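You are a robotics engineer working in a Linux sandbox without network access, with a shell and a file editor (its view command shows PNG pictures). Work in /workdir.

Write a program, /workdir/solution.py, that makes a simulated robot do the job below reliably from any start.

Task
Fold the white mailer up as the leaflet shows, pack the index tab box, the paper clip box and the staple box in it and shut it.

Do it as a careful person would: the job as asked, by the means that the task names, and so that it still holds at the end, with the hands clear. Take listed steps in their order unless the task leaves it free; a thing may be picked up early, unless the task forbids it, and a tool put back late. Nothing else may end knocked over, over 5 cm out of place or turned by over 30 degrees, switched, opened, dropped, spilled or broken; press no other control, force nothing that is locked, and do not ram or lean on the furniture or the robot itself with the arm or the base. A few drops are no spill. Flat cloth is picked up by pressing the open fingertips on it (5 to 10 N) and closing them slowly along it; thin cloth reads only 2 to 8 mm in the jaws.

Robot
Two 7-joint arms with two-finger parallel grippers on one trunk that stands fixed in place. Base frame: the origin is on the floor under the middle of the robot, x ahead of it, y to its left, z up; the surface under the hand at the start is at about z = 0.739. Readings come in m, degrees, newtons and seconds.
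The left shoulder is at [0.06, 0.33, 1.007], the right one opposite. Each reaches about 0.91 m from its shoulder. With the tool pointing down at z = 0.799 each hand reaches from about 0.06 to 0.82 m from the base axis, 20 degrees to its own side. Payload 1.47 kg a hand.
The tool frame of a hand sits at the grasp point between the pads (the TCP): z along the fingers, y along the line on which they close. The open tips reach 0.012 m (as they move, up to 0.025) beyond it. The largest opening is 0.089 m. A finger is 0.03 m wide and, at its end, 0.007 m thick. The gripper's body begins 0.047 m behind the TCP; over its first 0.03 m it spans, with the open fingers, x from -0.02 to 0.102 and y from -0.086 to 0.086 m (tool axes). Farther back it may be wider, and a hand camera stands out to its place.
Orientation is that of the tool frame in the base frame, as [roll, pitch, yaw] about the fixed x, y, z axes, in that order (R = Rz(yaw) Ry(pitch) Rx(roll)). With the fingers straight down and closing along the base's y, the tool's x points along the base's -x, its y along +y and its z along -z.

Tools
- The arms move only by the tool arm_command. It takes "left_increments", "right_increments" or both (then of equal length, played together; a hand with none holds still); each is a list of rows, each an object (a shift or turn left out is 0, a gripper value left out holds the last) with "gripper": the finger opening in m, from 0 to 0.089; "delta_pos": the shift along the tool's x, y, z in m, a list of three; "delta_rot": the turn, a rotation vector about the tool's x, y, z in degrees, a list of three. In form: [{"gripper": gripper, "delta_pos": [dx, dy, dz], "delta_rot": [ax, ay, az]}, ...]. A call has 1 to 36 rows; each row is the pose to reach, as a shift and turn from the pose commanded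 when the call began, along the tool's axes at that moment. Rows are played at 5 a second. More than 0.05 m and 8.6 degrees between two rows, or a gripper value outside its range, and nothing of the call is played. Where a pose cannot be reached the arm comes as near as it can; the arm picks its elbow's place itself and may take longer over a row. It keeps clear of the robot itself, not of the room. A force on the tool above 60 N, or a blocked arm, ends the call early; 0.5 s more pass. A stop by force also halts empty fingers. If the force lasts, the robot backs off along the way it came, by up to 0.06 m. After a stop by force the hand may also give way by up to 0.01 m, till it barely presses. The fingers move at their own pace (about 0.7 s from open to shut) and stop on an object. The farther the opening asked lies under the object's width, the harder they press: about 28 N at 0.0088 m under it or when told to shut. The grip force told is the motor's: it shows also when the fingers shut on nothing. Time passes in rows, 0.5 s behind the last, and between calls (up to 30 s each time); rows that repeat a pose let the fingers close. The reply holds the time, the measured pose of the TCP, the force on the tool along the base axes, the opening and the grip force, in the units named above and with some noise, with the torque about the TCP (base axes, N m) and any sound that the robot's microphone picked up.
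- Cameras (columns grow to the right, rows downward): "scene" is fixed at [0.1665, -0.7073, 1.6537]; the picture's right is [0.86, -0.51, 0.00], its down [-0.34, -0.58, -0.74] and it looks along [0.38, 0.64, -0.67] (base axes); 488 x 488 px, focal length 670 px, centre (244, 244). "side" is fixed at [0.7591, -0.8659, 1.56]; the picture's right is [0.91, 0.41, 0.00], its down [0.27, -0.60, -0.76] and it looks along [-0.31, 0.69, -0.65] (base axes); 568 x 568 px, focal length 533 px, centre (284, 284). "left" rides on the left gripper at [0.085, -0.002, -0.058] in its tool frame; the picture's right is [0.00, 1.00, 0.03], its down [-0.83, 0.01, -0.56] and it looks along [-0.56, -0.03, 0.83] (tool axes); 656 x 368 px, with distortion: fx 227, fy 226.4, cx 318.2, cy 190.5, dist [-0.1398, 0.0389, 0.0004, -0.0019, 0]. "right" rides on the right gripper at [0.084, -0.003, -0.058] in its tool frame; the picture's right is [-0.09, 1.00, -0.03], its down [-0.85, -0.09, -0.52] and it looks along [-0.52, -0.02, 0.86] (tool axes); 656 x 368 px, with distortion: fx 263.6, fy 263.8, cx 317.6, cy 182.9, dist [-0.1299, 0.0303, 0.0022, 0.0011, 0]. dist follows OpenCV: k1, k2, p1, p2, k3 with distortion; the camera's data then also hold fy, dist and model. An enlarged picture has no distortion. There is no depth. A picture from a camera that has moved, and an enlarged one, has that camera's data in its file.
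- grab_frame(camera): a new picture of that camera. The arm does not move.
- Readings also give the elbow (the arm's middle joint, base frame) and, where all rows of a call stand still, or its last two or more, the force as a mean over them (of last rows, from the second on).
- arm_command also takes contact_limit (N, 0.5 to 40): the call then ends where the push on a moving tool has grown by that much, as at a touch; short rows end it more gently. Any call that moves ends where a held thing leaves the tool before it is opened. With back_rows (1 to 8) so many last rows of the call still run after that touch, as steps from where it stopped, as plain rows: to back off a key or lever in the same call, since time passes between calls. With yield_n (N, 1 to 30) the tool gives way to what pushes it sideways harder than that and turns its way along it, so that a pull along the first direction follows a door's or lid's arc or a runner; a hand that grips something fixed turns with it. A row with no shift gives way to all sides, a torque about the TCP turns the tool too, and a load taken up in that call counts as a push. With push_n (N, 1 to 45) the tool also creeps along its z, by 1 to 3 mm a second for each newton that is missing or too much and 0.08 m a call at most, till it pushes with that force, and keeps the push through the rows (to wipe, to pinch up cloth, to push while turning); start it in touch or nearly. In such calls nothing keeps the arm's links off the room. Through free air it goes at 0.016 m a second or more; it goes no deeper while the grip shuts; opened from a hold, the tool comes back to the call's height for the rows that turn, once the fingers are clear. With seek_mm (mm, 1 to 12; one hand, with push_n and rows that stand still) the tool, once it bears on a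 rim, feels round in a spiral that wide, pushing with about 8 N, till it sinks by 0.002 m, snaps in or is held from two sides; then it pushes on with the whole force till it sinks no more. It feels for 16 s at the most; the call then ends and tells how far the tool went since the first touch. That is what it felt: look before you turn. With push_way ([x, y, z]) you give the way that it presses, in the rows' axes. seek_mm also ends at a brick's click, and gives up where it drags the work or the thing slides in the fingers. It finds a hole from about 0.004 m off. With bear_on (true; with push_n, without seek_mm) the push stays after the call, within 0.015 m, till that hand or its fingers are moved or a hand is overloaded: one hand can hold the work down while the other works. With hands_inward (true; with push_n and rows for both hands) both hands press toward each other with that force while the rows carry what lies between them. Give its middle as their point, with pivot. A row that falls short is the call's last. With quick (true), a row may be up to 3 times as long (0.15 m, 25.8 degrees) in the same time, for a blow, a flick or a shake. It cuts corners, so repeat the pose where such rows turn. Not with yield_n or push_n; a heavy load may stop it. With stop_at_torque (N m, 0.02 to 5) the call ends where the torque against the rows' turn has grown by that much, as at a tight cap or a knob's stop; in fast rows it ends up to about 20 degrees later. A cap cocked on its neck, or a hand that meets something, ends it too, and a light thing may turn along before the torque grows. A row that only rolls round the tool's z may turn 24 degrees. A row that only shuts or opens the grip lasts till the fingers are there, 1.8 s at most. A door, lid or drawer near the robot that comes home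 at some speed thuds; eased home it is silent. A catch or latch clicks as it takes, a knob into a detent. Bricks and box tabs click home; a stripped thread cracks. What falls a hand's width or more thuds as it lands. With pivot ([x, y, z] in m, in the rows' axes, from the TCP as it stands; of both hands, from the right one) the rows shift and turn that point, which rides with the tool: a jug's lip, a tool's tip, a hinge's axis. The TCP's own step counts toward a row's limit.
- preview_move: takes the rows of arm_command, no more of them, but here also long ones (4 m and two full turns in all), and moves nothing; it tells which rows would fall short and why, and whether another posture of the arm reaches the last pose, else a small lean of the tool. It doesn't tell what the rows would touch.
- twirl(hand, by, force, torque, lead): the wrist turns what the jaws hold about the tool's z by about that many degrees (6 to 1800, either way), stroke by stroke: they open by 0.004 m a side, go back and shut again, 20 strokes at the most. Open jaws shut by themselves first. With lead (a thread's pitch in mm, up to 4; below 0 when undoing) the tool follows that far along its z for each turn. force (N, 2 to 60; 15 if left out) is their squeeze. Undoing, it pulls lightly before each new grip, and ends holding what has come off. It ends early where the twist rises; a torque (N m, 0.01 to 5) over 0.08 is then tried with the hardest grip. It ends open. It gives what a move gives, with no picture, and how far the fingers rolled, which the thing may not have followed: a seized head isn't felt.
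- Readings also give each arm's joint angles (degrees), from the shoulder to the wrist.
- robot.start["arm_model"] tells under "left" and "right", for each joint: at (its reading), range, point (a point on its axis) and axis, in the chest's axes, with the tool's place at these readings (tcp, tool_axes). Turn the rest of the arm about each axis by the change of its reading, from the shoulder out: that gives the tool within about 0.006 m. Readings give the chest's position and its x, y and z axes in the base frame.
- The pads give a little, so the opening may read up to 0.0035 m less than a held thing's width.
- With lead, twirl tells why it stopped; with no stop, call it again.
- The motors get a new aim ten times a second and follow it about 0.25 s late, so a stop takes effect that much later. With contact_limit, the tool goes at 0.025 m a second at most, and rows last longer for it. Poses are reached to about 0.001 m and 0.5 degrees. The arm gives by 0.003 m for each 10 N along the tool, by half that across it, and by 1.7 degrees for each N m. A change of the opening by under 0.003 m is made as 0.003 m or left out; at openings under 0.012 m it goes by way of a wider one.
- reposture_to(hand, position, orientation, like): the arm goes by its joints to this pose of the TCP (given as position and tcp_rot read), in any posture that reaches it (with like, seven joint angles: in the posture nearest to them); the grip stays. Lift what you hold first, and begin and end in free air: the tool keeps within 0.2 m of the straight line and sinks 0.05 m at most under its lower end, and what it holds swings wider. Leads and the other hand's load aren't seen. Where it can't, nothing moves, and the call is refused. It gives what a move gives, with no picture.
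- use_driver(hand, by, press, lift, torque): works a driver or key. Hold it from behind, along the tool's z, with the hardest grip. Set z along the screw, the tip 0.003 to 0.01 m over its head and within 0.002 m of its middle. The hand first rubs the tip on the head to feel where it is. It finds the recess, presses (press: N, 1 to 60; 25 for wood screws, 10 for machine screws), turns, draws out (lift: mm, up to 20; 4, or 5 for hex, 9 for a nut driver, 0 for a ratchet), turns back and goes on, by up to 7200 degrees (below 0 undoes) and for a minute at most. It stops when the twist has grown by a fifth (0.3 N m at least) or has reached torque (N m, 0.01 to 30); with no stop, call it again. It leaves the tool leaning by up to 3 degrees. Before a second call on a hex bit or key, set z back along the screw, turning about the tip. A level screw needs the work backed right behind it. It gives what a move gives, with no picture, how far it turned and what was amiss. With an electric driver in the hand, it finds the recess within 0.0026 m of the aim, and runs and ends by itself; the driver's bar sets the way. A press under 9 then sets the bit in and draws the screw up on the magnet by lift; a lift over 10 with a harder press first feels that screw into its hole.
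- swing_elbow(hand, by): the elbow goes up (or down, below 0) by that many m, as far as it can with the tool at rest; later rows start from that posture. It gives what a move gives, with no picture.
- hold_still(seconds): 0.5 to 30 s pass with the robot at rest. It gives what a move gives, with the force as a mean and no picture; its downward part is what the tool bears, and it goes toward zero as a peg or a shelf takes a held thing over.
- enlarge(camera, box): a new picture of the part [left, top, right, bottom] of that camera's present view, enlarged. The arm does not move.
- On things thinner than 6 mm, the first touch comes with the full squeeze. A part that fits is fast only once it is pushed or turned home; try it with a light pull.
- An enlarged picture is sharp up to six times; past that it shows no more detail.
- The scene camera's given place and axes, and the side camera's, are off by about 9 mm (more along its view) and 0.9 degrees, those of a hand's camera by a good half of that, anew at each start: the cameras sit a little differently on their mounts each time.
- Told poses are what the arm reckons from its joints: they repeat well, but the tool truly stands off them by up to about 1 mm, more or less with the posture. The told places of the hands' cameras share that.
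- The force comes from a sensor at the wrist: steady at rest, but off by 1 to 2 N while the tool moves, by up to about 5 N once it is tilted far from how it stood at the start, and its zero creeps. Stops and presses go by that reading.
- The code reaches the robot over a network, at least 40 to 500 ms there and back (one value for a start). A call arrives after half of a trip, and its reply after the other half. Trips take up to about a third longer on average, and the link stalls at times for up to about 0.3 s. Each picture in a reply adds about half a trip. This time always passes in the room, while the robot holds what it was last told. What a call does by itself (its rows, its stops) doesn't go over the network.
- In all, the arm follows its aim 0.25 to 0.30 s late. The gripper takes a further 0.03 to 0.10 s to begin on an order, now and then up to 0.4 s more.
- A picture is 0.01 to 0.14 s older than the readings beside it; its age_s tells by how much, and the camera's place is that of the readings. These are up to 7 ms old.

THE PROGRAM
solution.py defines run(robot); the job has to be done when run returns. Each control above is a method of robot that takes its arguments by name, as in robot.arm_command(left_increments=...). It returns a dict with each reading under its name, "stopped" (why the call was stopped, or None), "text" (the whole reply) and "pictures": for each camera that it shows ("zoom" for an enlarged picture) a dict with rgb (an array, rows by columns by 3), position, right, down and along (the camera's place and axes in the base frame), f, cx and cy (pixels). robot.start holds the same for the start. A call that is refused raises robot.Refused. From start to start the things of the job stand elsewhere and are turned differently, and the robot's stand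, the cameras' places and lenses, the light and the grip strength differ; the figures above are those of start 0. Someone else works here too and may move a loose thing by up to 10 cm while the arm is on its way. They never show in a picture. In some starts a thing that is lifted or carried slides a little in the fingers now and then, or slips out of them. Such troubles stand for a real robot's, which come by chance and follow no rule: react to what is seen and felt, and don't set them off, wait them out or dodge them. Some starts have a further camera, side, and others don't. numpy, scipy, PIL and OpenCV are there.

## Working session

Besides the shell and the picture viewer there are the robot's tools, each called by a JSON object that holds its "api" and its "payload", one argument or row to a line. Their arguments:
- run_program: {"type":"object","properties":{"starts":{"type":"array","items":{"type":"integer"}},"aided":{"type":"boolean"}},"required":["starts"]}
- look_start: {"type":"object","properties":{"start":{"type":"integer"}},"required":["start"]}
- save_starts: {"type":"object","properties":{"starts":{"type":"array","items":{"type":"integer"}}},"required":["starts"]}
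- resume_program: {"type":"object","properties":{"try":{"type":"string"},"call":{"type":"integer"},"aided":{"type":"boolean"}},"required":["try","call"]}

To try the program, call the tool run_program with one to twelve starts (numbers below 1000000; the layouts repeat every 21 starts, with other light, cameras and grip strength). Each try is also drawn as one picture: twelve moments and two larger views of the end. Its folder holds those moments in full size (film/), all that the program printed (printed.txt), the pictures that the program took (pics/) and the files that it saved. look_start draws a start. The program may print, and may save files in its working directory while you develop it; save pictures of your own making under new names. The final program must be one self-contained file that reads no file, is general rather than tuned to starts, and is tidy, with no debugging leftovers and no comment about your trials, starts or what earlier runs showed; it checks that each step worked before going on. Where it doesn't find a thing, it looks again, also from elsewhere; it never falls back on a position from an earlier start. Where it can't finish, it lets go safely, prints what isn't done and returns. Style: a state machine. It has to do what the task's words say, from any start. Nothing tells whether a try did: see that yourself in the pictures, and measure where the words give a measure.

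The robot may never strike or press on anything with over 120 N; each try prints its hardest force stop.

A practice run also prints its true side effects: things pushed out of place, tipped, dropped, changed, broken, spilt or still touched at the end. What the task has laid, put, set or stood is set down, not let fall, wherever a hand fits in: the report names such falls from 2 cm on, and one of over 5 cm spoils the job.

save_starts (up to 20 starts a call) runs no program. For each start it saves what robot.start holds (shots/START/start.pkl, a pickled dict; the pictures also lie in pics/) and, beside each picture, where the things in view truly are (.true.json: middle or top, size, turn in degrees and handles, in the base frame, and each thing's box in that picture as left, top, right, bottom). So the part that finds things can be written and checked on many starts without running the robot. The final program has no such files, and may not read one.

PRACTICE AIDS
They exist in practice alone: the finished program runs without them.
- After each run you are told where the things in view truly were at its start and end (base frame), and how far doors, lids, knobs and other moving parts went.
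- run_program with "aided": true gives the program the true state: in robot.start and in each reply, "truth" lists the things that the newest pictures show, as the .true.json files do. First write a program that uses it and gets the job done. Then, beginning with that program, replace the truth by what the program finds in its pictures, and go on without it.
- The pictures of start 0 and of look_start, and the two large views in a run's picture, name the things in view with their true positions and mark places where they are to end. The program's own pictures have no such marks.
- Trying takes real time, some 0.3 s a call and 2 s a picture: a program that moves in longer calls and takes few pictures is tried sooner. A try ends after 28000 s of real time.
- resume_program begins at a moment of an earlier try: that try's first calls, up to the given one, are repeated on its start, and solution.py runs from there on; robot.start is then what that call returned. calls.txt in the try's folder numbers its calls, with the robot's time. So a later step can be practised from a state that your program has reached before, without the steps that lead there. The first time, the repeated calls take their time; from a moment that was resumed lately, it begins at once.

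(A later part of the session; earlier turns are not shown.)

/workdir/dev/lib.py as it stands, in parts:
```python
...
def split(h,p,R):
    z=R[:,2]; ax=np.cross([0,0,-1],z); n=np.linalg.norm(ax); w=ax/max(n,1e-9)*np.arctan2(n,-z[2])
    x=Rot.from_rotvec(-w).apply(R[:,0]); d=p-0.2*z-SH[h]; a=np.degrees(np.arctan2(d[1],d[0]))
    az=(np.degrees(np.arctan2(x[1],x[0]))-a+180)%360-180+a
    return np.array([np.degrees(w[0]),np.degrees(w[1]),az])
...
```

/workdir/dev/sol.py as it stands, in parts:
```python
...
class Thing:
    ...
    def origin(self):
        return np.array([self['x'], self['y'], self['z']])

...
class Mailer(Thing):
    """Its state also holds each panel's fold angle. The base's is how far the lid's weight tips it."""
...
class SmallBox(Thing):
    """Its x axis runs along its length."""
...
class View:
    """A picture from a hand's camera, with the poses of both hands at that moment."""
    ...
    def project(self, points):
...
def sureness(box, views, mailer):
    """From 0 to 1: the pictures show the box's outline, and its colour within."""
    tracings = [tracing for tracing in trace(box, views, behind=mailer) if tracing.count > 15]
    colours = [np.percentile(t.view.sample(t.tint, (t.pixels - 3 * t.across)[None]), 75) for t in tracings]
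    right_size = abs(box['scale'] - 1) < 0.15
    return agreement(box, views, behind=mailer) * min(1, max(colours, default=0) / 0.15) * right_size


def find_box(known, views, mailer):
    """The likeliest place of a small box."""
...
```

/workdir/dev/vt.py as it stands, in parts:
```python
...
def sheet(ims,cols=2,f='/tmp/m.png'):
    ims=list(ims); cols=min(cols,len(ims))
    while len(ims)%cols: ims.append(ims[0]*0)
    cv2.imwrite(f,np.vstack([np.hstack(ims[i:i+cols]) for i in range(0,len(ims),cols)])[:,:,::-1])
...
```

View /workdir/runs/114_start311/film.png

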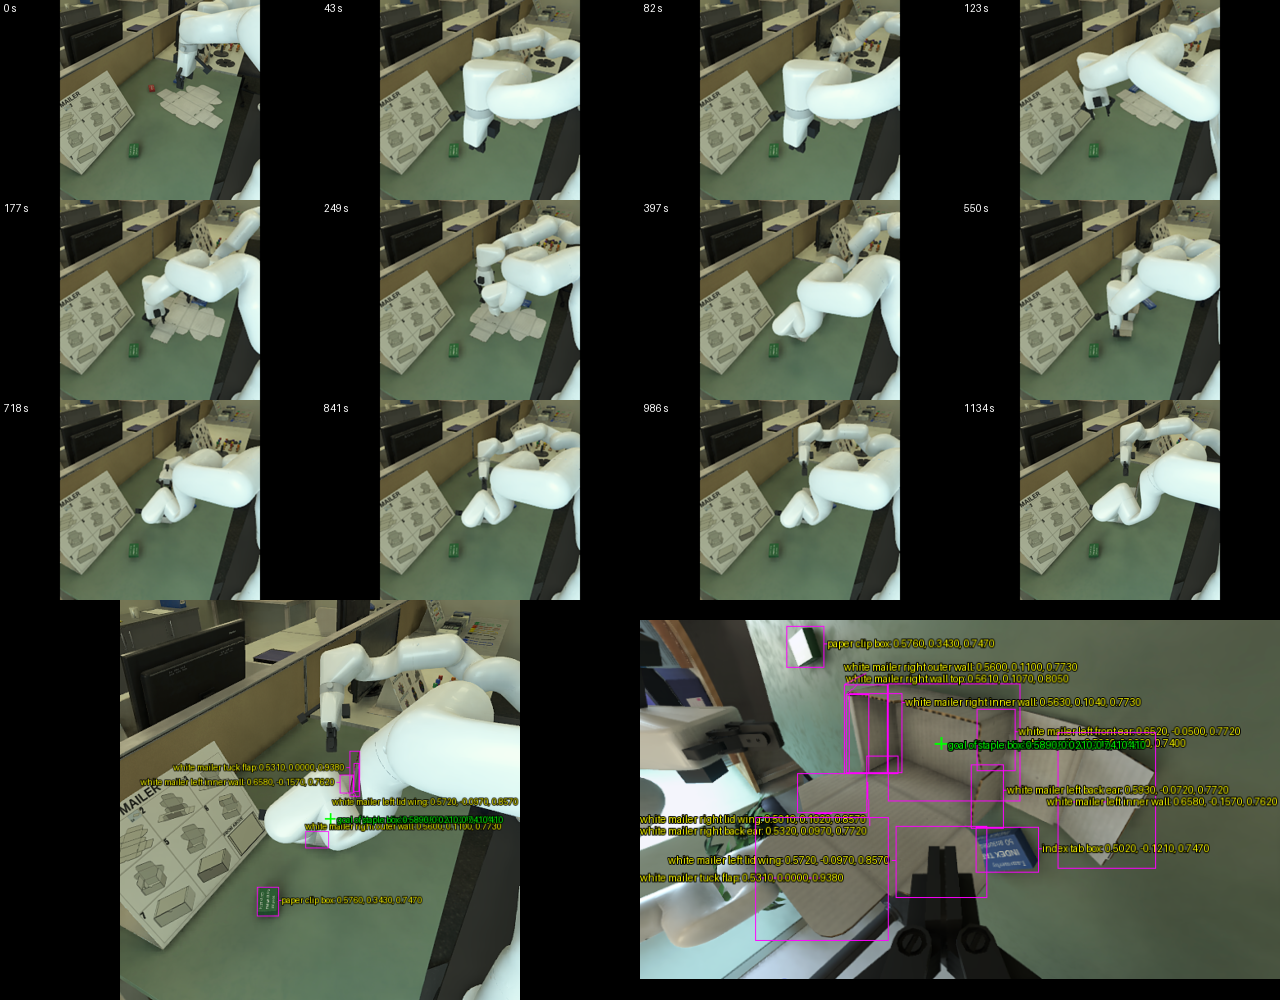

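```bash
cd /workdir; cat src/f_fold.py
```

```text
# ---------------------------------------------------------------- bringing the blank into place

PIVOT = np.array([0, 0.04, 0])          # the middle of the smallest circle round the blank
WORK_YAW = 90


def pad_pose(mailer, point, R, outwards, g, side=1):
    """The pose that sets the lower edge of the outer finger's pad at a point."""
    return mailer.pose(point, R, g, Y * g / 2 * np.sign(R[:, 1] @ outwards), side)


def way_to_work_place(scene):
    """The blank at each step of sliding to the work place and then turning there.

    The finger that will pry the lid up must not have to cross the desk's rim."""
    mailer = scene.mailer
    for goal in np.array([(x, -0.01) for x in (0.49, 0.48, 0.5, 0.47, 0.51)]):
        on_desk = scene.plan.read(scene.margin, goal + [(-0.189, -0.104), (-0.149, -0.104)]) > 0
        if on_desk[0] == on_desk[1]:
            break
    start, turn = mailer.to_base(PIVOT)[:2], wrap(WORK_YAW - mailer['yaw'])
    steps = [(place, 0) for place in np.linspace(start, goal, int(norm(goal - start) / 0.015) + 2)]
    steps += [(goal, angle) for angle in np.linspace(0, turn, int(abs(turn) / 5) + 2)]
    way = []
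    for place, angle in steps:
        x, y = place - (rot(UP, mailer['yaw'] + angle) @ PIVOT)[:2]
        way.append(mailer.altered(dict(x=x, y=y, yaw=mailer['yaw'] + angle)))
    return way


def feel_desk(hands, poses, doubt=0.0014):
    """Lower open fingers till they touch the desk. Returns how far under these poses each went."""
    hands.play({side: [pose._replace(p=pose.p + UP * (doubt + z)) for z in (0.007, 0.002)]
                for side, pose in poses.items()})
    free = {side: hands[side].force[2] for side in poses}
    depths, feeling = {}, list(poses)
    for depth in np.arange(-doubt, doubt + 0.004, 0.0007):
        depths.update(dict.fromkeys(feeling, depth))
        hands.play({side: [poses[side]._replace(p=poses[side].p - UP * depth)] for side in feeling})
        feeling = [side for side in feeling if hands[side].force[2] - free[side] < 1.2]
        if not feeling:
            return depths
    raise Failure('the fingers did not meet the desk')


def place_blank(scene, hands):
    """Cage the blank between two finger pads in opposite inside corners, and steer it."""
    mailer = scene.mailer

    def cage(blank, side, corner, flips, gap=0, z=0):
        corner = side * np.r_[corner, 0]
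        R = hand_axes(flips[side > 0] - 45 * corner[0] * corner[1], 6, bearing(corner))
        return pad_pose(blank, corner * (0.153 + gap, 0.067 + gap, 0) + UP * z, R, corner, 0.06)

    def workable(*grip):
        return list(takewhile(lambda blank: all(hands[side].reaches(cage(blank, side, *grip)) for side in SIDES)
                              and (blank.axes @ np.r_[grip[0] * np.array([0.153, 0.067]), 0])[1] > 0.05,
                              way_to_work_place(scene)))

    for _ in range(8):
        goal = way_to_work_place(scene)[-1]
        if norm(goal.origin - mailer.origin) < 0.012 and abs(goal['yaw'] - mailer['yaw']) < 4:
            return
        grip = max(product(product(SIDES, SIDES), product((0, 180), repeat=2)), key=lambda grip: (
            len(workable(*grip)),
            -sum(np.dot(hands[side].strain(cage(mailer, side, *grip)), (500, 1)) ** 2 for side in SIDES)))
        scene.turn_hands({side: cage(mailer, side, *grip) for side in SIDES})
        scene.approach(lambda: {side: [cage(mailer, side, *grip, 0.008, z) for z in (0.12, 0.04)] for side in SIDES})
        way = workable(*grip)
        if not way:
            continue
        depths = feel_desk(hands, {side: cage(mailer, side, *grip, 0.008) for side in SIDES}, 0.004)
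        hands.play({side: [cage(blank, side, *grip, 0, 0.0007 - depths[side]) for blank in way] for side in SIDES})
        mailer.state.update(way[-1].state)
        hands.fly({side: [cage(mailer, side, *grip, 0.004), cage(mailer, side, *grip, 0.008, 0.12)] for side in SIDES})
        scene.locate()
    raise Failure('the blank did not come to the work place')


def calibrate(scene, hands):
    """Learn each arm's own error from a touch of the desk, and its camera's from close views of the blank."""
    mailer = scene.mailer

    def by_blank(side, z):
        return pad_pose(mailer, [0.23, -0.1, z], hand_axes(-90, 4, 0), X, 0.06, side)

    scene.turn_hands({side: by_blank(side, 0) for side in SIDES})
    scene.approach(lambda: {side: [by_blank(side, 0.03)] for side in SIDES})
    feel_desk(hands, {side: by_blank(side, 0) for side in SIDES}, 0.004)
    rises = {side: by_blank(side, 0).p[2] - hands[side].pose.p[2] for side in SIDES}
    hands.fly({side: [by_blank(side, 0.03)] for side in SIDES})
    views = []
    for point, axes in (((0.12, -0.02, 0.03), (-90,)), ((0.12, 0.06, 0.05), (0,)), ((0.21, 0.04, 0.1), (-150,)),
                        ((0.16, 0.03, 0.22), (-60, 15, 0)), ((0.21, -0.07, 0.12), (-90, 45, 0))):
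        hands.fly({side: [mailer.pose(point, hand_axes(*axes), side=side)] for side in SIDES})
        views += hands.look(*SIDES)
    before = {side: hands[side].errors[6:].copy() for side in SIDES}
    for side in SIDES:
        hands[side].errors[8] += rises[side]
    fit(mailer, views, dict(x=0.005, y=0.005, yaw=2), (10, 6, 3, 1.5, 1.5), [hands[side].errors for side in SIDES])
    for side, arm in hands.arms.items():
        arm.aim = arm.shifted(arm.errors[6:] - before[side])
    if agreement(mailer, views) < scene.SURE:
        raise Failure('the views of the blank do not agree')


# ---------------------------------------------------------------- folding the tray

def fingertip(mailer, point, normal, R, side=1):
    """Shut fingers that just touch a face at a point."""
    return mailer.pose(point, R, 0, np.r_[-FINGER * np.clip((normal @ R)[:2] * 8, -1, 1), 0], side)


def hold_pose(mailer, side, spot, R, z=0):
    """Shut fingers on the flat board."""
    return mailer.pose([*spot, BOARD + FINGER @ abs(R[2, :2]) + z + 0.08 * sin(mailer['base'])], R, side=side)


def hold_down(scene, hands, side, spot, R):
    scene.mailer.state['base'] = 0
    hands.go(side, *(hold_pose(scene.mailer, side, spot, R, z) for z in (0.008, 0.002, -0.001)), step=0.012)
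    hands.bear_down(side, 38)


def hold_side_panel(scene, hands, side):
    """Let one hand pin the blank down by its flat side panel, and bring the other one to wait."""
    mailer, spot, R = scene.mailer, (0.146, 0), hand_axes(-90, 45, 0)
    if hands[side].bearing_on:
        return
    scene.approach(lambda: {side: [scene.ready(side), hold_pose(mailer, side, spot, R, 0.02)]})
    hold_down(scene, hands, side, spot, R)
    if hands[-side].bearing_on:
        hands.lift_off(-side)
    hands.fly({-side: [scene.ready(-side)]})


class FreeEdge:
    """A panel's edge that lies on the desk, some length outwards from a point of its hinge."""

    def __init__(self, mailer, hinge, outwards, length, camera, g=0.06, lean=4.2):
        self.mailer, self.hinge, self.outwards, self.length, self.g = mailer, np.r_[hinge, 0.], outwards, length, g
        self.R = hand_axes(camera, lean, camera + 90 * np.sign(sin(bearing(outwards) - camera)))

    def pad(self, out, z, angle=0):
        """The pad's lower edge keeps in line with the edge of the panel, which stands at an angle."""
        axis = np.cross(self.R[:, 0], rot(np.cross(self.outwards, UP), angle) @ self.R[:, 0])
        R = from_rotvec(np.degrees(axis)) @ self.R
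        return pad_pose(self.mailer, self.hinge + self.outwards * out + UP * z, R, self.outwards, self.g)

    def hover(self, z):
        return self.pad(self.length + 0.007, z)

    def pry(self, hands, side, push, top, slant=0):
        """Press the pad on the edge, towards the hinge, and lift the panel by friction.

        slant: how far the edge's normal points along x."""
        arm = hands[side]

        def radial(angle):
            return self.outwards * cos(angle) + UP * sin(angle)

        def pressing(angle, force):
            lift = radial(angle + 90) * min(0.2, angle * 0.017) / self.length
            radius = self.length - 0.001 * min(angle / 30, 1) ** 2 - 0.00017 * force
            pose = self.pad(radius * cos(angle), radius * sin(angle), angle)
            return pose._replace(p=pose.p + arm.give(self.mailer.axes @ (lift - (radial(angle) + X * slant) * force)))

        free = arm.force
        self.hinge[2] -= feel_desk(hands, {side: self.hover(0)})[side] + 0.0002
        hands.go(side, pressing(0, 0), pressing(0, push / 2))
        for angles, force in ((0,), push + 1), ((0,), push + 1), ((1, 2), push), ((5, 9, 14), push), ((19, 24), push):
            hands.go(side, *(pressing(angle, force) for angle in angles))
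            felt = (arm.force - free) @ self.mailer.axes @ radial(angles[-1])
            self.length -= np.clip((force - felt) * 0.0006, -0.002, 0.002)
        hands.go(side, *(pressing(angle, push * (1.35 - angle / 80)) for angle in np.linspace(30, top, 4)))
        z = self.length * sin(top * 0.45)
        hands.go(side, pressing(top * 0.85, push * 0.4), pressing(top * 0.65, push / 4), pressing(top / 2, 0),
                 self.pad(self.length + 0.01, z), self.pad(self.length + 0.01, z + 0.03))
        arm.settle()


def pry_wall(scene, hands, edge, *how):
    """Pry a long wall up while the other hand pins the base down."""
    spot, R = (0, 0.03), hand_axes(-90, 35, 0)
    if not hands[1].bearing_on:
        scene.turn_hands({1: scene.ready(1), -1: edge.hover(0)})
        scene.approach(lambda: {1: [hold_pose(scene.mailer, 1, spot, R, 0.02)], -1: [edge.hover(0.08)]})
        hold_down(scene, hands, 1, spot, R)
    scene.approach(lambda: {-1: [edge.hover(0.08), edge.hover(0.025)]})
    edge.pry(hands, -1, *how)
    hands.fly({-1: [edge.hover(0.1)]})


def lift_front(scene, hands):
    """Raise the front wall's edge far enough for a finger to get behind it."""
    pry_wall(scene, hands, FreeEdge(scene.mailer, (-0.04, -0.054), -Y, 0.065, 180), 11.5, 52)
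    scene.check({'front': (14, 8, 60)})


def lift_back(scene, hands):
    """The same for the back wall, which is lifted with the lid by a wing's edge."""
    def lifted():
        return scene.mailer['back'] + 0.58 * scene.mailer['lid'] > 7

    if lifted():
        return
    pry_wall(scene, hands, FreeEdge(scene.mailer, (-0.104, 0.054), Y, 0.155, 196, 0.08, 3), 7.5, 54, -0.36)
    scene.mailer.state.update(back=12, lid=6)
    hold_side_panel(scene, hands, -1)
    scene.locate(('back', 'lid'))
    if not lifted():
        raise Failure('it has slipped off the finger')


def sweep_wall(scene, hands, way, length, keys):
    """Fold a long wall well past upright with shut fingers and hold it there, for it springs back.

    Each key holds the wall's angle, the finger's x, its depth under the edge and its two leans."""
    arm, out, wall = hands[-1], way * Y, 'back' if way > 0 else 'front'

    def finger(angle, x, depth, lean, sideways, press=0):
        R = rot(X, -way * lean) @ hand_axes(180, sideways, 0)
        radial, normal = out * cos(angle) + UP * sin(angle), out * sin(angle) - UP * cos(angle)
        edge = np.array([x, way * 0.054, BOARD / 2]) + radial * length + normal * BOARD / 2
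        upwards = out * sin(lean) + UP * cos(lean) if angle < 90 - lean else radial
        return scene.mailer.pose(edge - upwards * depth + (out * cos(lean) - UP * sin(lean)) * (FINGER[1] - press), R)

    keys = [key for key in keys if key[0] > scene.mailer[wall] - 7]
    angle, x, depth, lean, sideways = keys[0][:5]
    above = finger(angle, x, depth, lean, sideways, -0.015)
    above = above._replace(p=above.p + UP * 0.06)
    hands.fly({-1: [above._replace(g=arm.aim.g), above, finger(angle, x, depth - 0.003, lean, sideways, -0.012)]})
    hands.go(-1, *(finger(*key) for key in keys), finger(151, *keys[-1][1:]), step=0.04)
    hands.wait(10)
    back = [key[:5] for key in keys[::-1] if key[0] > 72] + [(68, *keys[0][1:5])]
    hands.go(-1, *(finger(*key) for key in back))
    hands.fly({-1: [arm.shifted(UP * (0.1 if way > 0 else 0.045))]})
    scene.mailer.state.update({(wall + ' ear', side): -4 for side in SIDES})


def fold_back(scene, hands):
    hold_side_panel(scene, hands, 1)
    keys = [(angle, 0.112, min(angle / 700, 0.018), 25, 10) for angle in (9, 17, 26, 35, 45, 55, 65, 77, 89, 101)]
    keys += [(112, 0.105, 0.025, 25, 5), (122, 0.075, 0.04, 22, 0), (129, 0.045, 0.07, 17, 0),
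             (135, 0.02, 0.103, 10, 0), (146, 0.02, 0.106, 5, 0)]
    sweep_wall(scene, hands, 1, 0.157, keys)
    hands.fly({-1: [scene.mailer.pose(point, hand_axes(180))
                    for point in ([0.05, -0.05, 0.26], [-0.03, -0.135, 0.12])]})
    scene.check({'back': (83, 62, 100), 'lid': (8, -10, 30)})
    scene.mailer.locked.add('base')


def fold_front(scene, hands):
    hold_side_panel(scene, hands, 1)
    sweep_wall(scene, hands, -1, 0.065, [(angle, 0.03, min(0.008 + angle / 15000, 0.012), 7, -20, 0.001)
                                        for angle in range(14, 147, 12)])
    hands.fly({-1: [scene.mailer.pose([-0.19, -0.1, 0.13], hand_axes(-110)), scene.ready(-1)]})
    scene.check({'front': (83, 62, 100)})


def fold_ears(scene, hands, side):
    """Fold both ears of a side flat against their walls, from where they spring back to square."""
    mailer, R = scene.mailer, hand_axes(-90, 45, 0)
    hold_side_panel(scene, hands, -side)
    for wall, way, tilts in ('front', -1, (10, 0, 0, 0)), ('back', 1, (-10, 0, 2, 24)):
        upright = max(mailer[wall], 76)
        up, inwards = way * Y * cos(upright) + UP * sin(upright), UP * cos(upright) - way * Y * sin(upright)

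        def finger(angle, gap=0):
            tilted = rot(X, np.interp(angle, (0, 50, 115, 170), tilts)) @ R
            behind = X * sin(angle) - inwards * cos(angle)
            point = ((0.0905, way * 0.054, 0) + up * 0.008 + (X * cos(angle) + inwards * sin(angle)) * 0.037
                     + behind * (FINGER @ abs(behind @ tilted)[:2] + BOARD / 2 + gap))
            point[2] = 0.011 + 0.05 * cos(upright) * max(0, sin(angle))
            return mailer.pose(point, tilted, side=side)

        start = mailer[wall + ' ear', side] - 4
        if start > 76:
            continue
        way_in = [[0.17, way * 0.02, 0.03]] + [[0.17, way * 0.09, 0.03], [0.145, way * 0.095, 0.02]] * int(start < 20)
        scene.approach(lambda: {side: [mailer.pose(point, R, side=side) for point in way_in]})
        hands.go(side, finger(start, 0.01), *map(finger, np.linspace(start, 116, 9)))
        mailer.state[wall + ' ear', side] = 124
        with suppress(Failure):
            scene.locate()
        hands.go(side, *map(finger, (131, 146, 161, 176, 176)))
        way_out = [0.075, 0, 0.05], [0.09, 0, 0.072], [0.13, 0, 0.065]
        hands.go(side, *map(finger, (161, 135)), *(mailer.pose(point, R, side=side) for point in way_out))
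    hands.fly({side: [scene.ready(side)]})
    scene.check({'front': (77, 46, 95), 'back': (77, 46, 95),
                 ('front ear', side): (89, 78, 115), ('back ear', side): (89, 78, 115)})


def lift_side(scene, hands, side):
    """Pry a side's edge off the desk."""
    if sum(scene.mailer[panel, side] for panel in ('outer', 'rim', 'inner')) > 14:
        return
    edge = FreeEdge(scene.mailer, (side * 0.162, -0.025), side * X, 0.07, -90)
    scene.approach(lambda: {side: [edge.hover(0.08), edge.hover(0.02)]})
    edge.pry(hands, side, 8, 55)
    scene.check({('inner', side): (19, 11, 70)})


class EarGrip:
    """The right hand's jaws, level on the slanting tops of its ears. Closing, they draw the long walls up."""

    def __init__(self, scene, hands):
        self.scene, self.hands, self.force = scene, hands, 25
        self.drawn = None

    def take(self):
        self.hands.lift_off(-1)
        self.scene.approach(lambda: {-1: [
            self.scene.mailer.pose([0.17, 0, 0.07], hand_axes(-90, 45, 0), side=-1),
            self.pose(self.walls(), 0, (0.05, 0, 0.03)), self.pose(self.walls(), 0, UP * 0.012)]})
        self.drawn = self.walls()
        self.hands.go(-1, *(self.pose(self.drawn, force) for force in np.linspace(-2, self.force, 4)))

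    def release(self):
        if self.drawn is not None:
            self.drawn = None
            self.hands.lift_off(-1)
            self.hands.fly({-1: [self.hands[-1].shifted(self.scene.mailer.axes @ X * -0.06)]})

    def walls(self):
        return np.array([self.scene.mailer['front'], self.scene.mailer['back']])

    def pose(self, walls, force, shift=0):
        """The ears are met high on the slant and far from the fingertips, which would curl inwards."""
        a, b = np.c_[[0.0905] * 2, (0.054 + 0.058 * cos(walls) - 0.032 * sin(walls)) * (-1, 1),
                     BOARD / 2 + 0.058 * sin(walls) + 0.032 * cos(walls)] + shift
        R = rot(X, bearing((b - a)[1:])) @ hand_axes(180, 86, 0)
        pose = self.scene.mailer.pose((a + b) / 2, R, min(norm(b - a) - 2 * FINGER[1], WIDEST), (-0.014, 0, -0.023), -1)
        return pose._replace(p=pose.p + self.hands[-1].give(-UP * force))

    def draw(self, goal, leeway):
        """Draw till the front and the back wall are seen to stand at these angles."""
        if self.drawn is None:
            self.take()
        for _ in range(5):
            self.scene.check({wall: (self.scene.mailer[wall], 46, 100) for wall in ('front', 'back')})
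            lack = goal - self.walls()
            if abs(lack).max() < leeway:
                return
            count = max(int(abs(lack.sum()) / 5), 1)
            steps = np.linspace(self.drawn, np.minimum(self.drawn + 0.85 * lack, 99), count + 1)
            self.hands.go(-1, *(self.pose(walls, self.force) for walls in steps[1:]))
            self.drawn = steps[-1]
            self.scene.mailer.state.update(front=goal[0], back=goal[1])


def at_side(mailer, side, x, z, lean, g):
    """The pose that puts the inner fingertip at a place by a side, with the wrist leaning outwards."""
    return pad_pose(mailer, [x, -0.014, z], rot(Y, lean) @ hand_axes(-90, 7, -90), -X, g, side)


def round_hinge(mailer, side, z, angle, radius, lean=40, g=0):
    """The fingertip at a place about the side's lower or upper hinge, which is at height z."""
    return at_side(mailer, side, 0.093 + radius * cos(angle), z + radius * sin(angle), lean, g)


def roll_pose(mailer, side, angle, lean, radius=0.05):
    """One finger keeps the outer wall upright while the other holds the inner wall at an angle."""
    top = np.array([0.093, 0.067])
    rim = 90 + np.interp(angle, (180, 225), (55, 80))
    normal, closing = np.array([sin(angle), -cos(angle)]), np.array([-cos(lean), sin(lean)])
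    x, z = inner = (top + 0.0065 * np.array([cos(rim), sin(rim)]) + radius * np.array([cos(angle), sin(angle)])
                    + normal * (BOARD / 2 + 0.005 * max(0, -normal @ closing)))
    g = max((inner - top) @ closing + BOARD / 2, (top[0] - x + BOARD / 2) / cos(lean))
    return at_side(mailer, side, x, z, lean, g)


def astride(mailer, side, x, z, g):
    """The jaws across a side wall."""
    return mailer.pose([x, -0.012, z], hand_axes(-90, 7, -90), g, side=side)


def raise_side(scene, hands, side):
    """Take a side up on shut fingers. They keep near its edge, so that only the lowest crease yields."""
    mailer = scene.mailer
    at = partial(round_hinge, mailer, side, 0)
    hands.fly({side: [at(30, 0.17, g=hands[side].aim.g), at(19, 0.187), at(10, 0.18)]})
    hands.go(side, at(3, 0.157), at(2.8, 0.147), at(3, 0.136), at(8.5, 0.1305), at(19, 0.127), at(29, 0.125),
             at(40, 0.122), at(52, 0.122), step=0.014)
    if hands.go(side, *(at(angle, 0.122) for angle in range(64, 101, 12)), step=0.014, contact_limit=12):
        hands.go(side, at(55, 0.135), step=0.014)
        raise Failure('the rising side has caught on something')
    hands.go(side, at(89, 0.091), step=0.014)
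    mailer.state.update({('rim', side): 5, ('inner', side): 22})
    scene.check({('outer', side): (88, 65, 115)})


def sprung(mailer, side):
    """Whether a side has been rolled and has come open again."""
    return mailer['rim', side] + mailer['inner', side] > 55


def fold_rim(scene, hands, side):
    """Fold the first of the two creases on top, which takes a push close to it, and let the side spring back."""
    at = partial(round_hinge, scene.mailer, side, 0.067)
    hands.go(side, at(100, 0.017), at(116, 0.018), at(132, 0.018), at(148, 0.019))
    hands.go(side, at(164, 0.02), at(180, 0.021, 32), at(200, 0.024, 20))
    hands.go(side, at(170, 0.021, 32), at(110, 0.014), at(15, 0.035), at(-3, 0.087, 35), step=0.014)


def roll_side(scene, hands, side):
    """Push a side upright with open jaws and roll its inner wall over the ears. Returns whether that is down."""
    mailer, arm = scene.mailer, hands[side]
    at = partial(at_side, mailer, side, lean=35, g=0.055)
    hands.fly({side: [at(0.17, max(mailer.to_own(arm.tip())[2], 0.062)), at(0.18, 0.062), at(0.18, 0.062)]})
    hands.go(side, at(0.115, 0.064), at(0.085, 0.072), at(0.05, 0.076), at(0.043, 0.066, lean=22),
             roll_pose(mailer, side, 198, 12), step=0.012)
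    for keys in ((210, 8), (225, 4)), ((240, 0), (252, 0)):
        hands.go(side, *(roll_pose(mailer, side, *key) for key in keys))
        if arm.pose.g > arm.aim.g + 0.01 or arm.pose.p[2] > arm.aim.p[2] + 0.007:
            hands.go(side, at(0.04, 0.07, lean=12, g=0.075), at(0.05, 0.1, lean=12, g=WIDEST))
            return False
    return True


def pinch_side(scene, hands, side):
    """Pinch the inner wall upright. Returns whether its tabs have caught."""
    mailer, arm = scene.mailer, hands[side]
    wall, thickness = partial(astride, mailer, side), 0.024
    hands.go(side, wall(0.08, 0.025, 0.034), wall(0.08, 0.009, 0.034))
    for _ in range(6):
        hands.go(side, *[wall(0.0945 - max(thickness - 0.014, 0.0095) / 2, 0.009, 0)] * 2)
        thickness = min(arm.pose.g, 0.03)
        hands.go(side, wall(0.0945 - thickness / 2, 0.009, thickness + 0.004))
        if thickness < 0.0105:
            break
    hands.go(side, wall(0.088, 0.013, 0.032), *[wall(0.082, 0.016, 0.05)] * 2, wall(0.082, 0.083, 0.05))
    angles = {('outer', side): 90, ('rim', side): 80, ('inner', side): 100}
    mailer.state.update(angles)
    scene.locate(angles)
    return sum(mailer[name] for name in angles) > 250 or 'click' in hands.heard


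def lock_side(scene, hands, side, grip=None):
    """Roll a side and press its tabs into their slots."""
    mailer, arm = scene.mailer, hands[side]
    wall = partial(astride, mailer, side, 0.088)
    for attempt in range(3):
        hands.heard = ''
        if grip:
            grip.draw((86.7, 87.7), 1.3)
        if not attempt and not sprung(mailer, side):
            fold_rim(scene, hands, side)
        if roll_side(scene, hands, side) and pinch_side(scene, hands, side):
            hands.go(side, *[wall(0.083, 0)] * 3, wall(0.072, 0))
            hands.go(side, arm.shifted(arm.give(-UP * 42)), step=0.003)
            hands.go(side, wall(0.07, 0), wall(0.086, 0))
            if 'click' in hands.heard:
                return mailer.lock({'front': 89, 'back': 89, ('front ear', side): 90, ('back ear', side): 90,
                                    ('outer', side): 90, ('rim', side): 94, ('inner', side): 86})
        hands.fly({side: [wall(0.14, arm.aim.g)]})
        scene.check({('outer', side): (52, 10, 100), ('rim', side): (46, -30, 130), ('inner', side): (56, 10, 130)})
    raise Failure('the tabs did not click home')


def on_wall(mailer, side, gap, out=0):
    return fingertip(mailer, [0.092 + out, -0.015, 0.0685 + gap], UP, hand_axes(-90, 50, 0), side)


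def hold_wall(scene, hands, side, force):
    """Pin the tray down by the top of a finished side wall."""
    arm = hands[side]
    scene.approach(lambda: {side: [on_wall(scene.mailer, side, 0.013, 0.005)]})
    hands.go(side, on_wall(scene.mailer, side, 0.002), step=0.008)
    hands.go(side, arm.shifted(arm.give(-UP * force) - UP * 0.002), step=0.005)


def spread_ears(scene, hands, side):
    """Open the jaws between a side's ears, so that they stand inside the line of the outer wall."""
    def between(x, z, g):
        return scene.mailer.pose([x, 0, z], hand_axes(180, 70, 0), g, side=side)

    hands.fly({side: [between(0.125, 0.06, 0.01), between(0.115, 0.028, 0.01)]})
    hands.go(side, *(between(x, 0.028, g) for x, g in (
        (0.09, 0.01), (0.075, 0.02), (0.06, 0.04), (0.058, 0.06), (0.058, 0.08), (0.058, WIDEST), (0.058, WIDEST),
        (0.058, 0.04), (0.075, 0.02), (0.115, 0.02))), between(0.15, 0.07, 0.02))


def push_lid_back(scene, hands):
    """A lid that leans over the tray has its wing in the way of the rising side."""
    def finger(x, y):
        return scene.mailer.pose([x, y, 0.21], hand_axes(180, 15, -70), side=-1)

    hands.fly({-1: [finger(0.15, -0.02), finger(0, 0.005)]})
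    hands.go(-1, finger(0, 0.08), step=0.015)
    hands.wait(5)
    hands.fly({-1: [finger(0, 0.005), finger(0.15, -0.02), scene.ready(-1)]})
    scene.check({'lid': (2, -15, 8)})


def fold_first_side(scene, hands):
    """The rim comes down only if both long walls stand within two degrees or so of their final angle."""
    hold_side_panel(scene, hands, -1)
    lift_side(scene, hands, 1)
    grip = EarGrip(scene, hands)
    grip.draw((80, 81), 4)
    if not sprung(scene.mailer, 1):
        raise_side(scene, hands, 1)
    lock_side(scene, hands, 1, grip)
    grip.release()


def fold_second_side(scene, hands):
    hold_wall(scene, hands, 1, 36)
    if not sprung(scene.mailer, -1):
        if scene.mailer['outer', -1] < 10:
            spread_ears(scene, hands, -1)
        push_lid_back(scene, hands)
        lift_side(scene, hands, -1)
        raise_side(scene, hands, -1)
    lock_side(scene, hands, -1)
    hands.lift_off(1)


def check_pinch(hands, *sides):
    if not all(hands[side].pinches() for side in sides):
        raise Failure('the jaws have missed the board')


def place_tray(scene, hands):
    """Draw the tray nearer by a side wall, to where both hands reach round the lid."""
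    mailer = scene.mailer
    wall = partial(astride, mailer, 1, 0.09)
    scene.approach(lambda: {1: [wall(0.09, 0.035)], -1: [scene.ready(-1)]})
    hands.go(1, wall(0.04, 0.035), wall(0.04, 0.035), wall(0.04, 0), wall(0.04, 0))
    check_pinch(hands, 1)
    mailer.state.update(x=0.45, y=0, yaw=WORK_YAW)
    hands.go(1, wall(0.042, 0), wall(0.04, 0), wall(0.04, 0.035), wall(0.09, 0.035))
    hands.fly({1: [scene.ready(1)]})
    scene.locate()
```

```bash
cd /workdir && ls runs/114_start311/film; ls runs/114_start311/pics/*.png | head -60 | xargs -n1 basename | tr '\n' ' '; cat > /tmp/sheet.py <<'EOF'
import sys,glob,cv2,numpy as np,json
d=sys.argv[1]; a,b=int(sys.argv[2]),int(sys.argv[3]); cols=int(sys.argv[4]) if len(sys.argv)>4 else 4
fs=sorted(glob.glob('/workdir/runs/%s/pics/*.png'%d)); fs=[f for f in fs if 'left' in f or 'right' in f][a:b]
w=1600//cols; h=w*368//656; ims=[]
for f in fs:
    im=cv2.resize(cv2.imread(f),(w,h),interpolation=cv2.INTER_AREA); cv2.putText(im,f.split('/')[-1][:-4],(4,16),0,.55,(0,255,255),1); ims.append(im)
while len(ims)%cols: ims.append(ims[0]*0)
cv2.imwrite('/tmp/sheet.png',np.vstack([np.hstack(ims[i:i+cols]) for i in range(0,len(ims),cols)]))
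EOF
python3 /tmp/sheet.py 114_start311 2 30; head -130 runs/114_start311/calls.txt | awk '{printf "%s:%d%s ", $1,$2,substr($4,1,1)}'
```

```text
00_0s.png
01_43s.png
02_82s.png
03_123s.png
04_177s.png
05_249s.png
06_397s.png
07_550s.png
08_718s.png
09_841s.png
10_986s.png
11_1134s.png
000_left.png 000_right.png 000_scene.png 000_side.png 007_left.png 008_right.png 010_left.png 011_right.png 014_left.png 015_right.png 017_left.png 018_right.png 026_right.png 029_right.png 055_right.png 065_left.png 066_right.png 079_left.png 080_right.png 090_left.png 091_right.png 113_left.png 114_right.png 123_left.png 124_right.png 141_left.png 142_right.png 151_left.png 152_right.png 164_left.png 165_right.png 168_left.png 169_right.png 171_left.png 172_right.png 174_left.png 175_right.png 178_left.png 179_right.png 188_left.png 189_right.png 193_left.png 194_right.png 211_left.png 212_right.png 215_left.png 216_right.png 233_left.png 234_right.png 240_left.png 241_right.png 243_left.png 244_right.png 257_left.png 258_right.png 266_left.png 267_right.png 269_left.png 270_right.png 272_left.png 1:4r 2:5a 3:10r 4:11a 5:12g 6:12g 7:15a 8:16g 9:16g 10:22a 11:22g 12:22g 13:26a 14:26g 15:27g 16:37a 17:39r 18:41a 19:43a 20:43g 21:45a 22:47a 23:47g 24:50a 25:52a 26:53a 27:55a 28:57a 29:58a 30:60a 31:62a 32:63a 33:65a 34:66a 35:68a 36:69a 37:71a 38:75a 39:77a 40:80a 41:81a 42:83a 43:83g 44:85a 45:87a 46:90r 47:91a 48:93r 49:94a 50:97a 51:98g 52:98g 53:100a 54:101a 55:102a 56:103a 57:104a 58:105a 59:107a 60:114a 61:117a 62:117g 63:118g 64:120a 65:122a 66:125r 67:127a 68:130r 69:131a 70:133a 71:134g 72:134g 73:136a 74:137a 75:138a 76:139a 77:140a 78:141a 79:142a 80:143a 81:145a 82:146a 83:147a 84:148a 85:149a 86:150a 87:151a 88:152a 89:158a 90:161a 91:161g 92:162g 93:163a 94:165a 95:166r 96:167a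 97:169r 98:170a 99:172a 100:172g 101:173g 102:174a 103:176a 104:177a 105:178a 106:179a 107:180a 108:181a 109:182a 110:183a 111:184a 112:186a 113:187a 114:189a 115:191a 116:191g 117:192g 118:193a 119:195a 120:197r 121:198a 122:200r 123:201a 124:203a 125:203g 126:204g 127:205a 128:206a 129:207a 130:208a 
```

View /tmp/sheet.png

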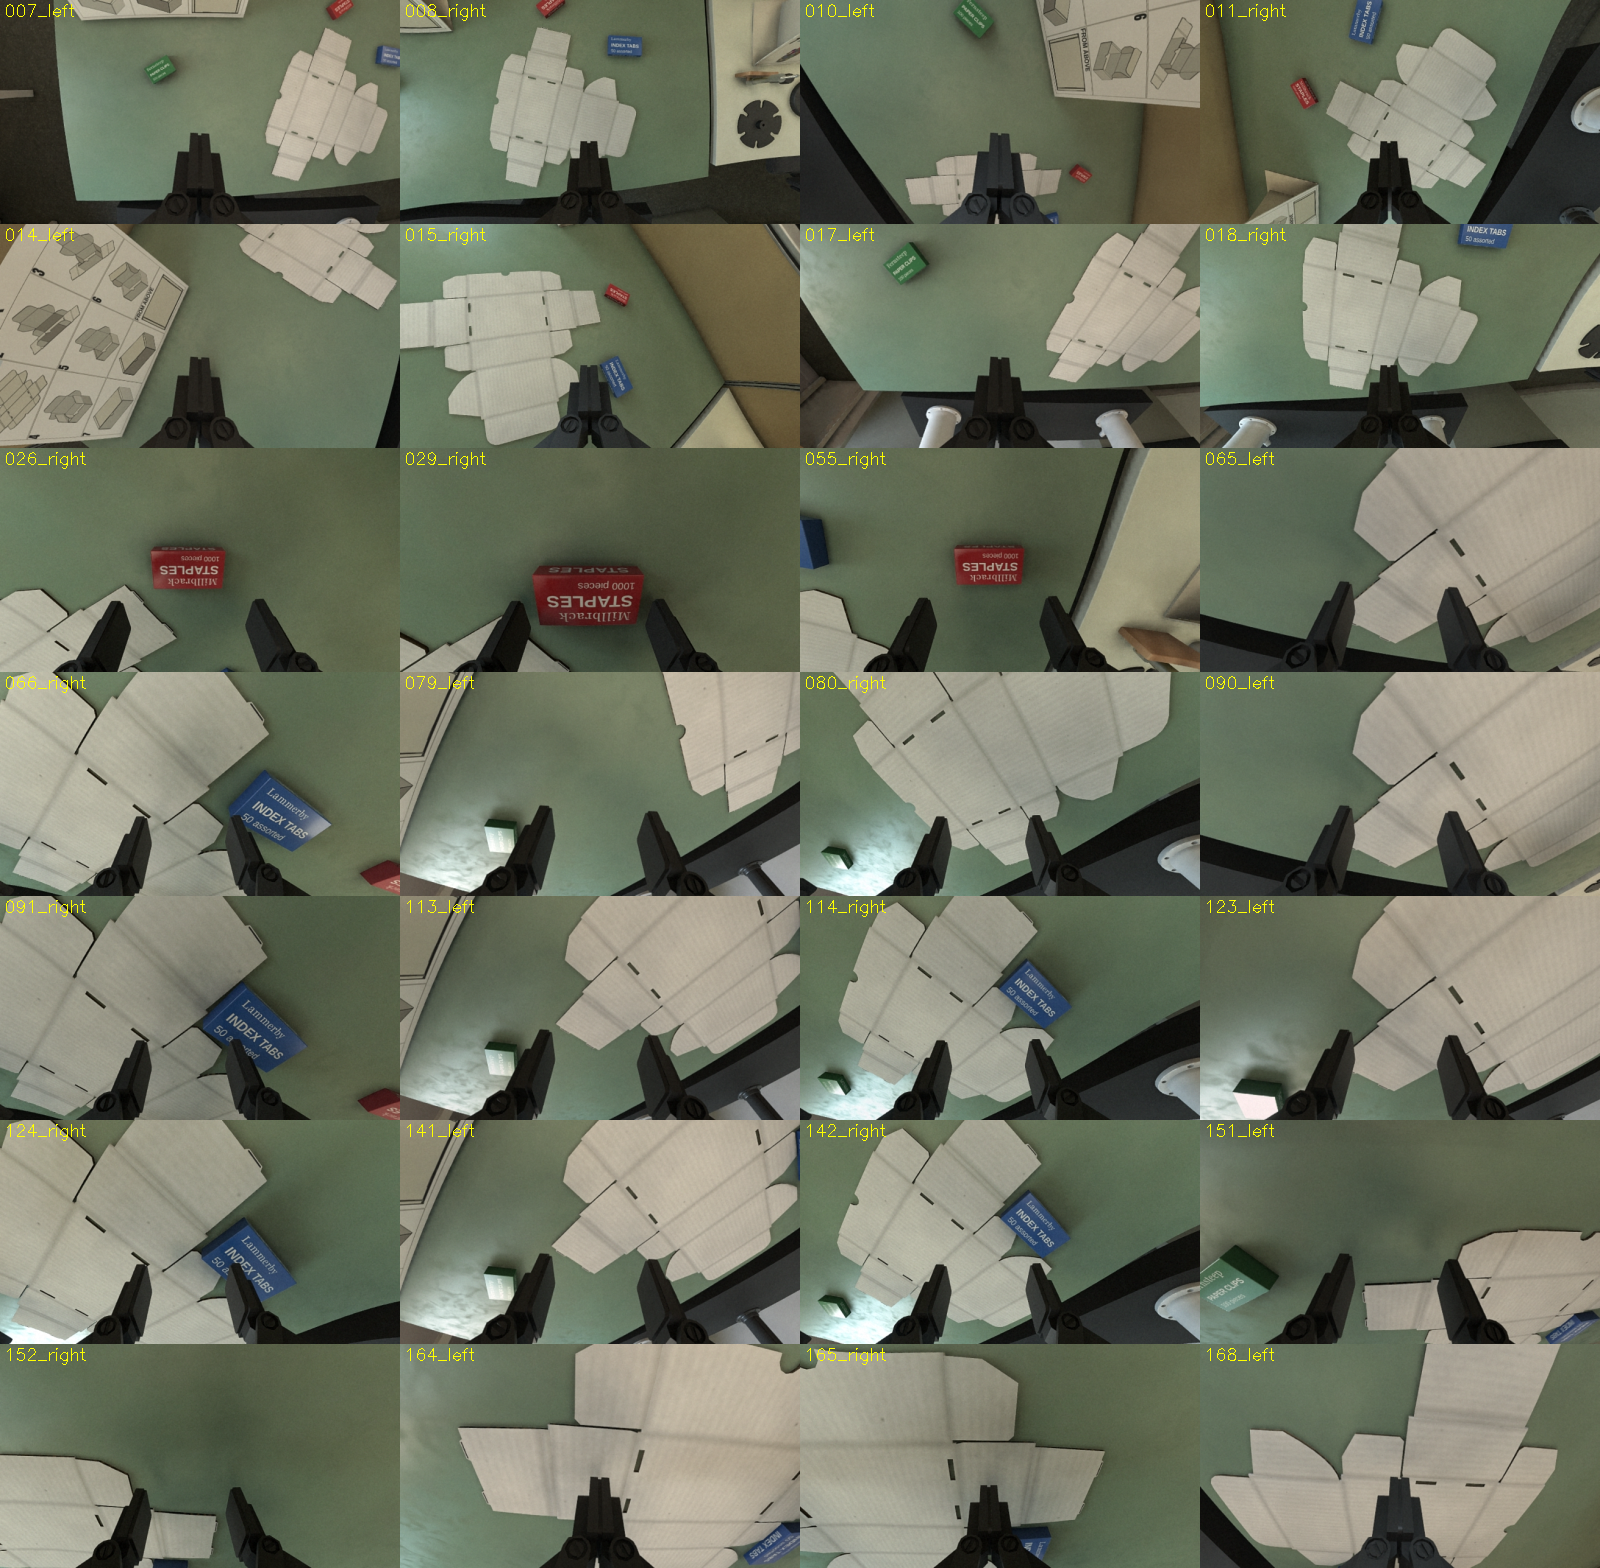

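```bash
cd /workdir && cat > /tmp/t.py <<'EOF'
from sol import *
import json,time
from PIL import Image
def view(d,n):
    p=json.load(open('/workdir/runs/%s/pics/%s.json'%(d,n)))
    p={k:(np.array(v) if isinstance(v,list) else v) for k,v in p.items()}
    p['rgb']=np.array(Image.open('/workdir/runs/%s/pics/%s.png'%(d,n)).convert('RGB'))
    return View(p,np.zeros(9),[])
m=Mailer(0.504,-0.1,0.739,166)
for n in '008_right 011_right 018_right 055_right 066_right 091_right'.split():
    v=view('114_start311',n); t=time.time()
    b=find_box(SmallBox('index tab box',.686,-.351,.739,-90),[v],m)
    print(n,b.origin.round(3),round(b['yaw']),round(sureness(b,[v],m),2),round(time.time()-t,2), v.project(np.array([[.686,-.351,.75],[.686,-.396,.75]])).round())
EOF
dev/py /tmp/t.py; sed -n 1,163p src/c_model.py
```

```text
008_right [ 0.689 -0.352  0.739] -91 0.96 0.41 [[367.  76.]
 [393.  78.]]
011_right [ 0.685 -0.352  0.739] -90 0.95 0.4 [[269.  34.]
 [278.  -1.]]
018_right [ 0.688 -0.352  0.739] 90 0.96 0.42 [[467.  13.]
 [503.  16.]]
055_right [ 0.649 -0.292  0.739] 1 0.55 0.45 [[ 77. 141.]
 [146. 155.]]
066_right [ 0.667 -0.268  0.739] 90 0.91 0.56 [[558. 273.]
 [591. 296.]]
091_right [ 0.661 -0.227  0.739] 85 0.56 0.56 [[559. 280.]
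 [590. 303.]]


# ---------------------------------------------------------------- the things

ROUGH_DESK_HEIGHT = 0.74                # where the search begins; the true height is seen and then felt
BOARD = 0.003
SPACING = 0.004                         # between the points that stand for an edge
BOX_SIZES = {'index tab box': (0.090, 0.050, 0.016), 'paper clip box': (0.070, 0.046, 0.017),
             'staple box': (0.066, 0.038, 0.016)}
BOX_HUES = {'index tab box': (-0.3, 0.95), 'paper clip box': (-0.75, -0.65), 'staple box': (0.7, 0)}


def along_edges(corners):
    """Points along a line through the corners, and the line's direction at each."""
    points, ways = [], []
    for a, b in zip(corners, corners[1:]):
        count = max(1, int(norm(b - a) / SPACING))
        points += [a + (b - a) * (i + 0.5) / count for i in range(count)]
        ways += [unit(b - a)] * count
    return np.array(points), np.array(ways)


class Panel:
    """A panel of the flat blank. Its corners, in mm, begin with the two ends of its hinge."""

    def __init__(self, parent, corners):
        corners = np.c_[corners, np.zeros(len(corners))] / 1000
        if np.cross(corners[1] - corners[0], corners[2] - corners[1])[2] < 0:
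            corners = np.roll(corners[::-1], 2, axis=0)
        self.parent, self.corners = parent, corners
        self.hull = ConvexHull(corners[:, :2]).equations
        self.crease = along_edges(corners[:2])
        self.cut = along_edges(np.roll(corners, -1, axis=0))

    def covers(self, points, margin=0):
        return (points[:, :2] @ self.hull[:, :2].T + self.hull[:, 2]).max(axis=1) < margin


def lay_out_blank():
    def across(parent, *half):
        other = [(-x, y) for x, y in half]
        return Panel(parent, other[:1] + list(half) + other[:0:-1])

    panels = {'base': across(None, (93, 54), (93, -54)),
              'front': across('base', (90.5, -54), (90.5, -119), (10, -119), (8.7, -113.3), (3, -109)),
              'back': across('base', (90.5, 54), (90.5, 119.5)),
              'lid': across('back', (82.5, 119.5), (82.5, 223.3)),
              'tuck': across('lid', (77, 223.3), (77, 266), (73.5, 275), (68.5, 279.7), (60, 283))}
    for side in SIDES:
        ear = np.array([(90.5, 118), (90.5, 56.5), (141, 56.5), (141, 101), (116, 116)])
        for name, parent, corners in (
                ('front ear', 'front', ear * (1, -1)),
                ('back ear', 'back', ear),
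                ('outer', 'base', [(93, 55), (93, -55), (158.5, -55), (158.5, 55)]),
                ('rim', ('outer', side), [(158.5, 52), (158.5, -52), (165, -52), (165, 52)]),
                ('inner', ('rim', side), [(165, 51.5), (165, -51.5), (229.4, -49), (229.4, 49)]),
                ('wing', 'lid', [(82.5, 217), (82.5, 121), (103, 127.5), (119, 138.7), (130.7, 152.7),
                                 (138.3, 165.5), (138.3, 197)])):
            panels[name, side] = Panel(parent, np.array(corners) * (side, 1))
    for name, panel in panels.items():
        for child in panels.values():
            if child.parent == name:
                free = ~child.covers(panel.cut[0], 0.0005)
                panel.cut = panel.cut[0][free], panel.cut[1][free]
    return panels


PANELS = lay_out_blank()


class Thing:
    """Something that stands on a level surface. Its state holds all that pictures can tell."""

    def __init__(self, x, y, z, yaw):
        self.state = dict(x=x, y=y, z=z, yaw=yaw)

    def __getitem__(self, key):
        return self.state[key]

    def altered(self, changes):
        other = copy(self)
        other.state = {**self.state, **changes}
        return other

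    @property
    def origin(self):
        return np.array([self['x'], self['y'], self['z']])

    @property
    def axes(self):
        return rot(UP, self['yaw'])

    def to_base(self, points):
        return self.origin + np.asarray(points) @ self.axes.T

    def to_own(self, points):
        return (points - self.origin) @ self.axes

    def pose(self, point, R, g=0, spot=(0, 0, 0), side=1):
        """The pose that puts a spot, measured from between the fingertips, at one's own point.

        For side -1 it is the mirror image of that pose."""
        tcp = point - R @ (UP * tip_length(g) + spot)
        return Pose(self.to_base(tcp * (side, 1, 1)), self.axes @ mirror(side, R), g)

    def outline(self):
        return self.edges()[0][:, :2]


class Mailer(Thing):
    """Its state also holds each panel's fold angle. The base's is how far the lid's weight tips it."""

    def __init__(self, x, y, z, yaw):
        super().__init__(x, y, z, yaw)
        self.state.update(dict.fromkeys(PANELS, 0))
        self.locked = set()

    def lock(self, angles):
        """Note the angles of panels that can move no more."""
        self.state.update(angles)
        self.locked.update(angles)

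    def frames(self):
        """For each panel, the turn and shift from the flat blank to the base frame."""
        frames = {None: (self.axes, self.origin + UP * BOARD / 2)}
        for name, panel in PANELS.items():
            R, t = frames[panel.parent]
            turn = rot(panel.crease[1][0], self[name])
            frames[name] = R @ turn, t + R @ (panel.corners[0] - turn @ panel.corners[0])
        return frames

    def edges(self):
        """Points in the middle of the board along all cuts and creases, with direction and normal."""
        frames, parts = self.frames(), []
        for name, panel in PANELS.items():
            R, t = frames[name]
            halfway = unit(R[:, 2] + frames[panel.parent][0][:, 2] * 1.001)
            for (points, ways), normal in (panel.cut, R[:, 2]), (panel.crease, halfway):
                parts.append((points @ R.T + t, ways @ R.T, np.tile(normal, (len(points), 1))))
        return [np.concatenate(column) for column in zip(*parts)]

    def hides(self, points, eye):
        hidden = np.zeros(len(points), bool)
        frames = self.frames()
        for name, panel in PANELS.items():
            R, t = frames[name]
            a, b = (points - t) @ R, (eye - t) @ R
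            hidden |= (a[:, 2] * b[2] < 0) & panel.covers(a + (b - a) * a[:, 2:] / (a[:, 2:] - b[2] + 1e-12))
        return hidden

    def sight(self, eye, only=PANELS):
        """Which edge points show, their direction, and the near and far side of the cut face."""
        points, ways, normals = self.edges()
        counts = [len(line[0]) for panel in PANELS.values() for line in (panel.cut, panel.crease)]
        is_cut = np.repeat([True, False] * len(PANELS), counts)
        wanted = np.repeat([name in only and shows for name in PANELS for shows in (True, self[name] > 40)], counts)
        face = normals * np.sign(np.sum((eye - points) * normals, axis=1))[:, None] * BOARD / 2
        open_cut = is_cut & (np.sum((eye - points) * np.cross(ways, normals), axis=1) > 0)
        near, far = points + face, points + face * np.where(open_cut, -1, 1)[:, None]
        wanted[wanted] = ~self.hides(near[wanted], eye)
        return wanted, ways, near, far
```

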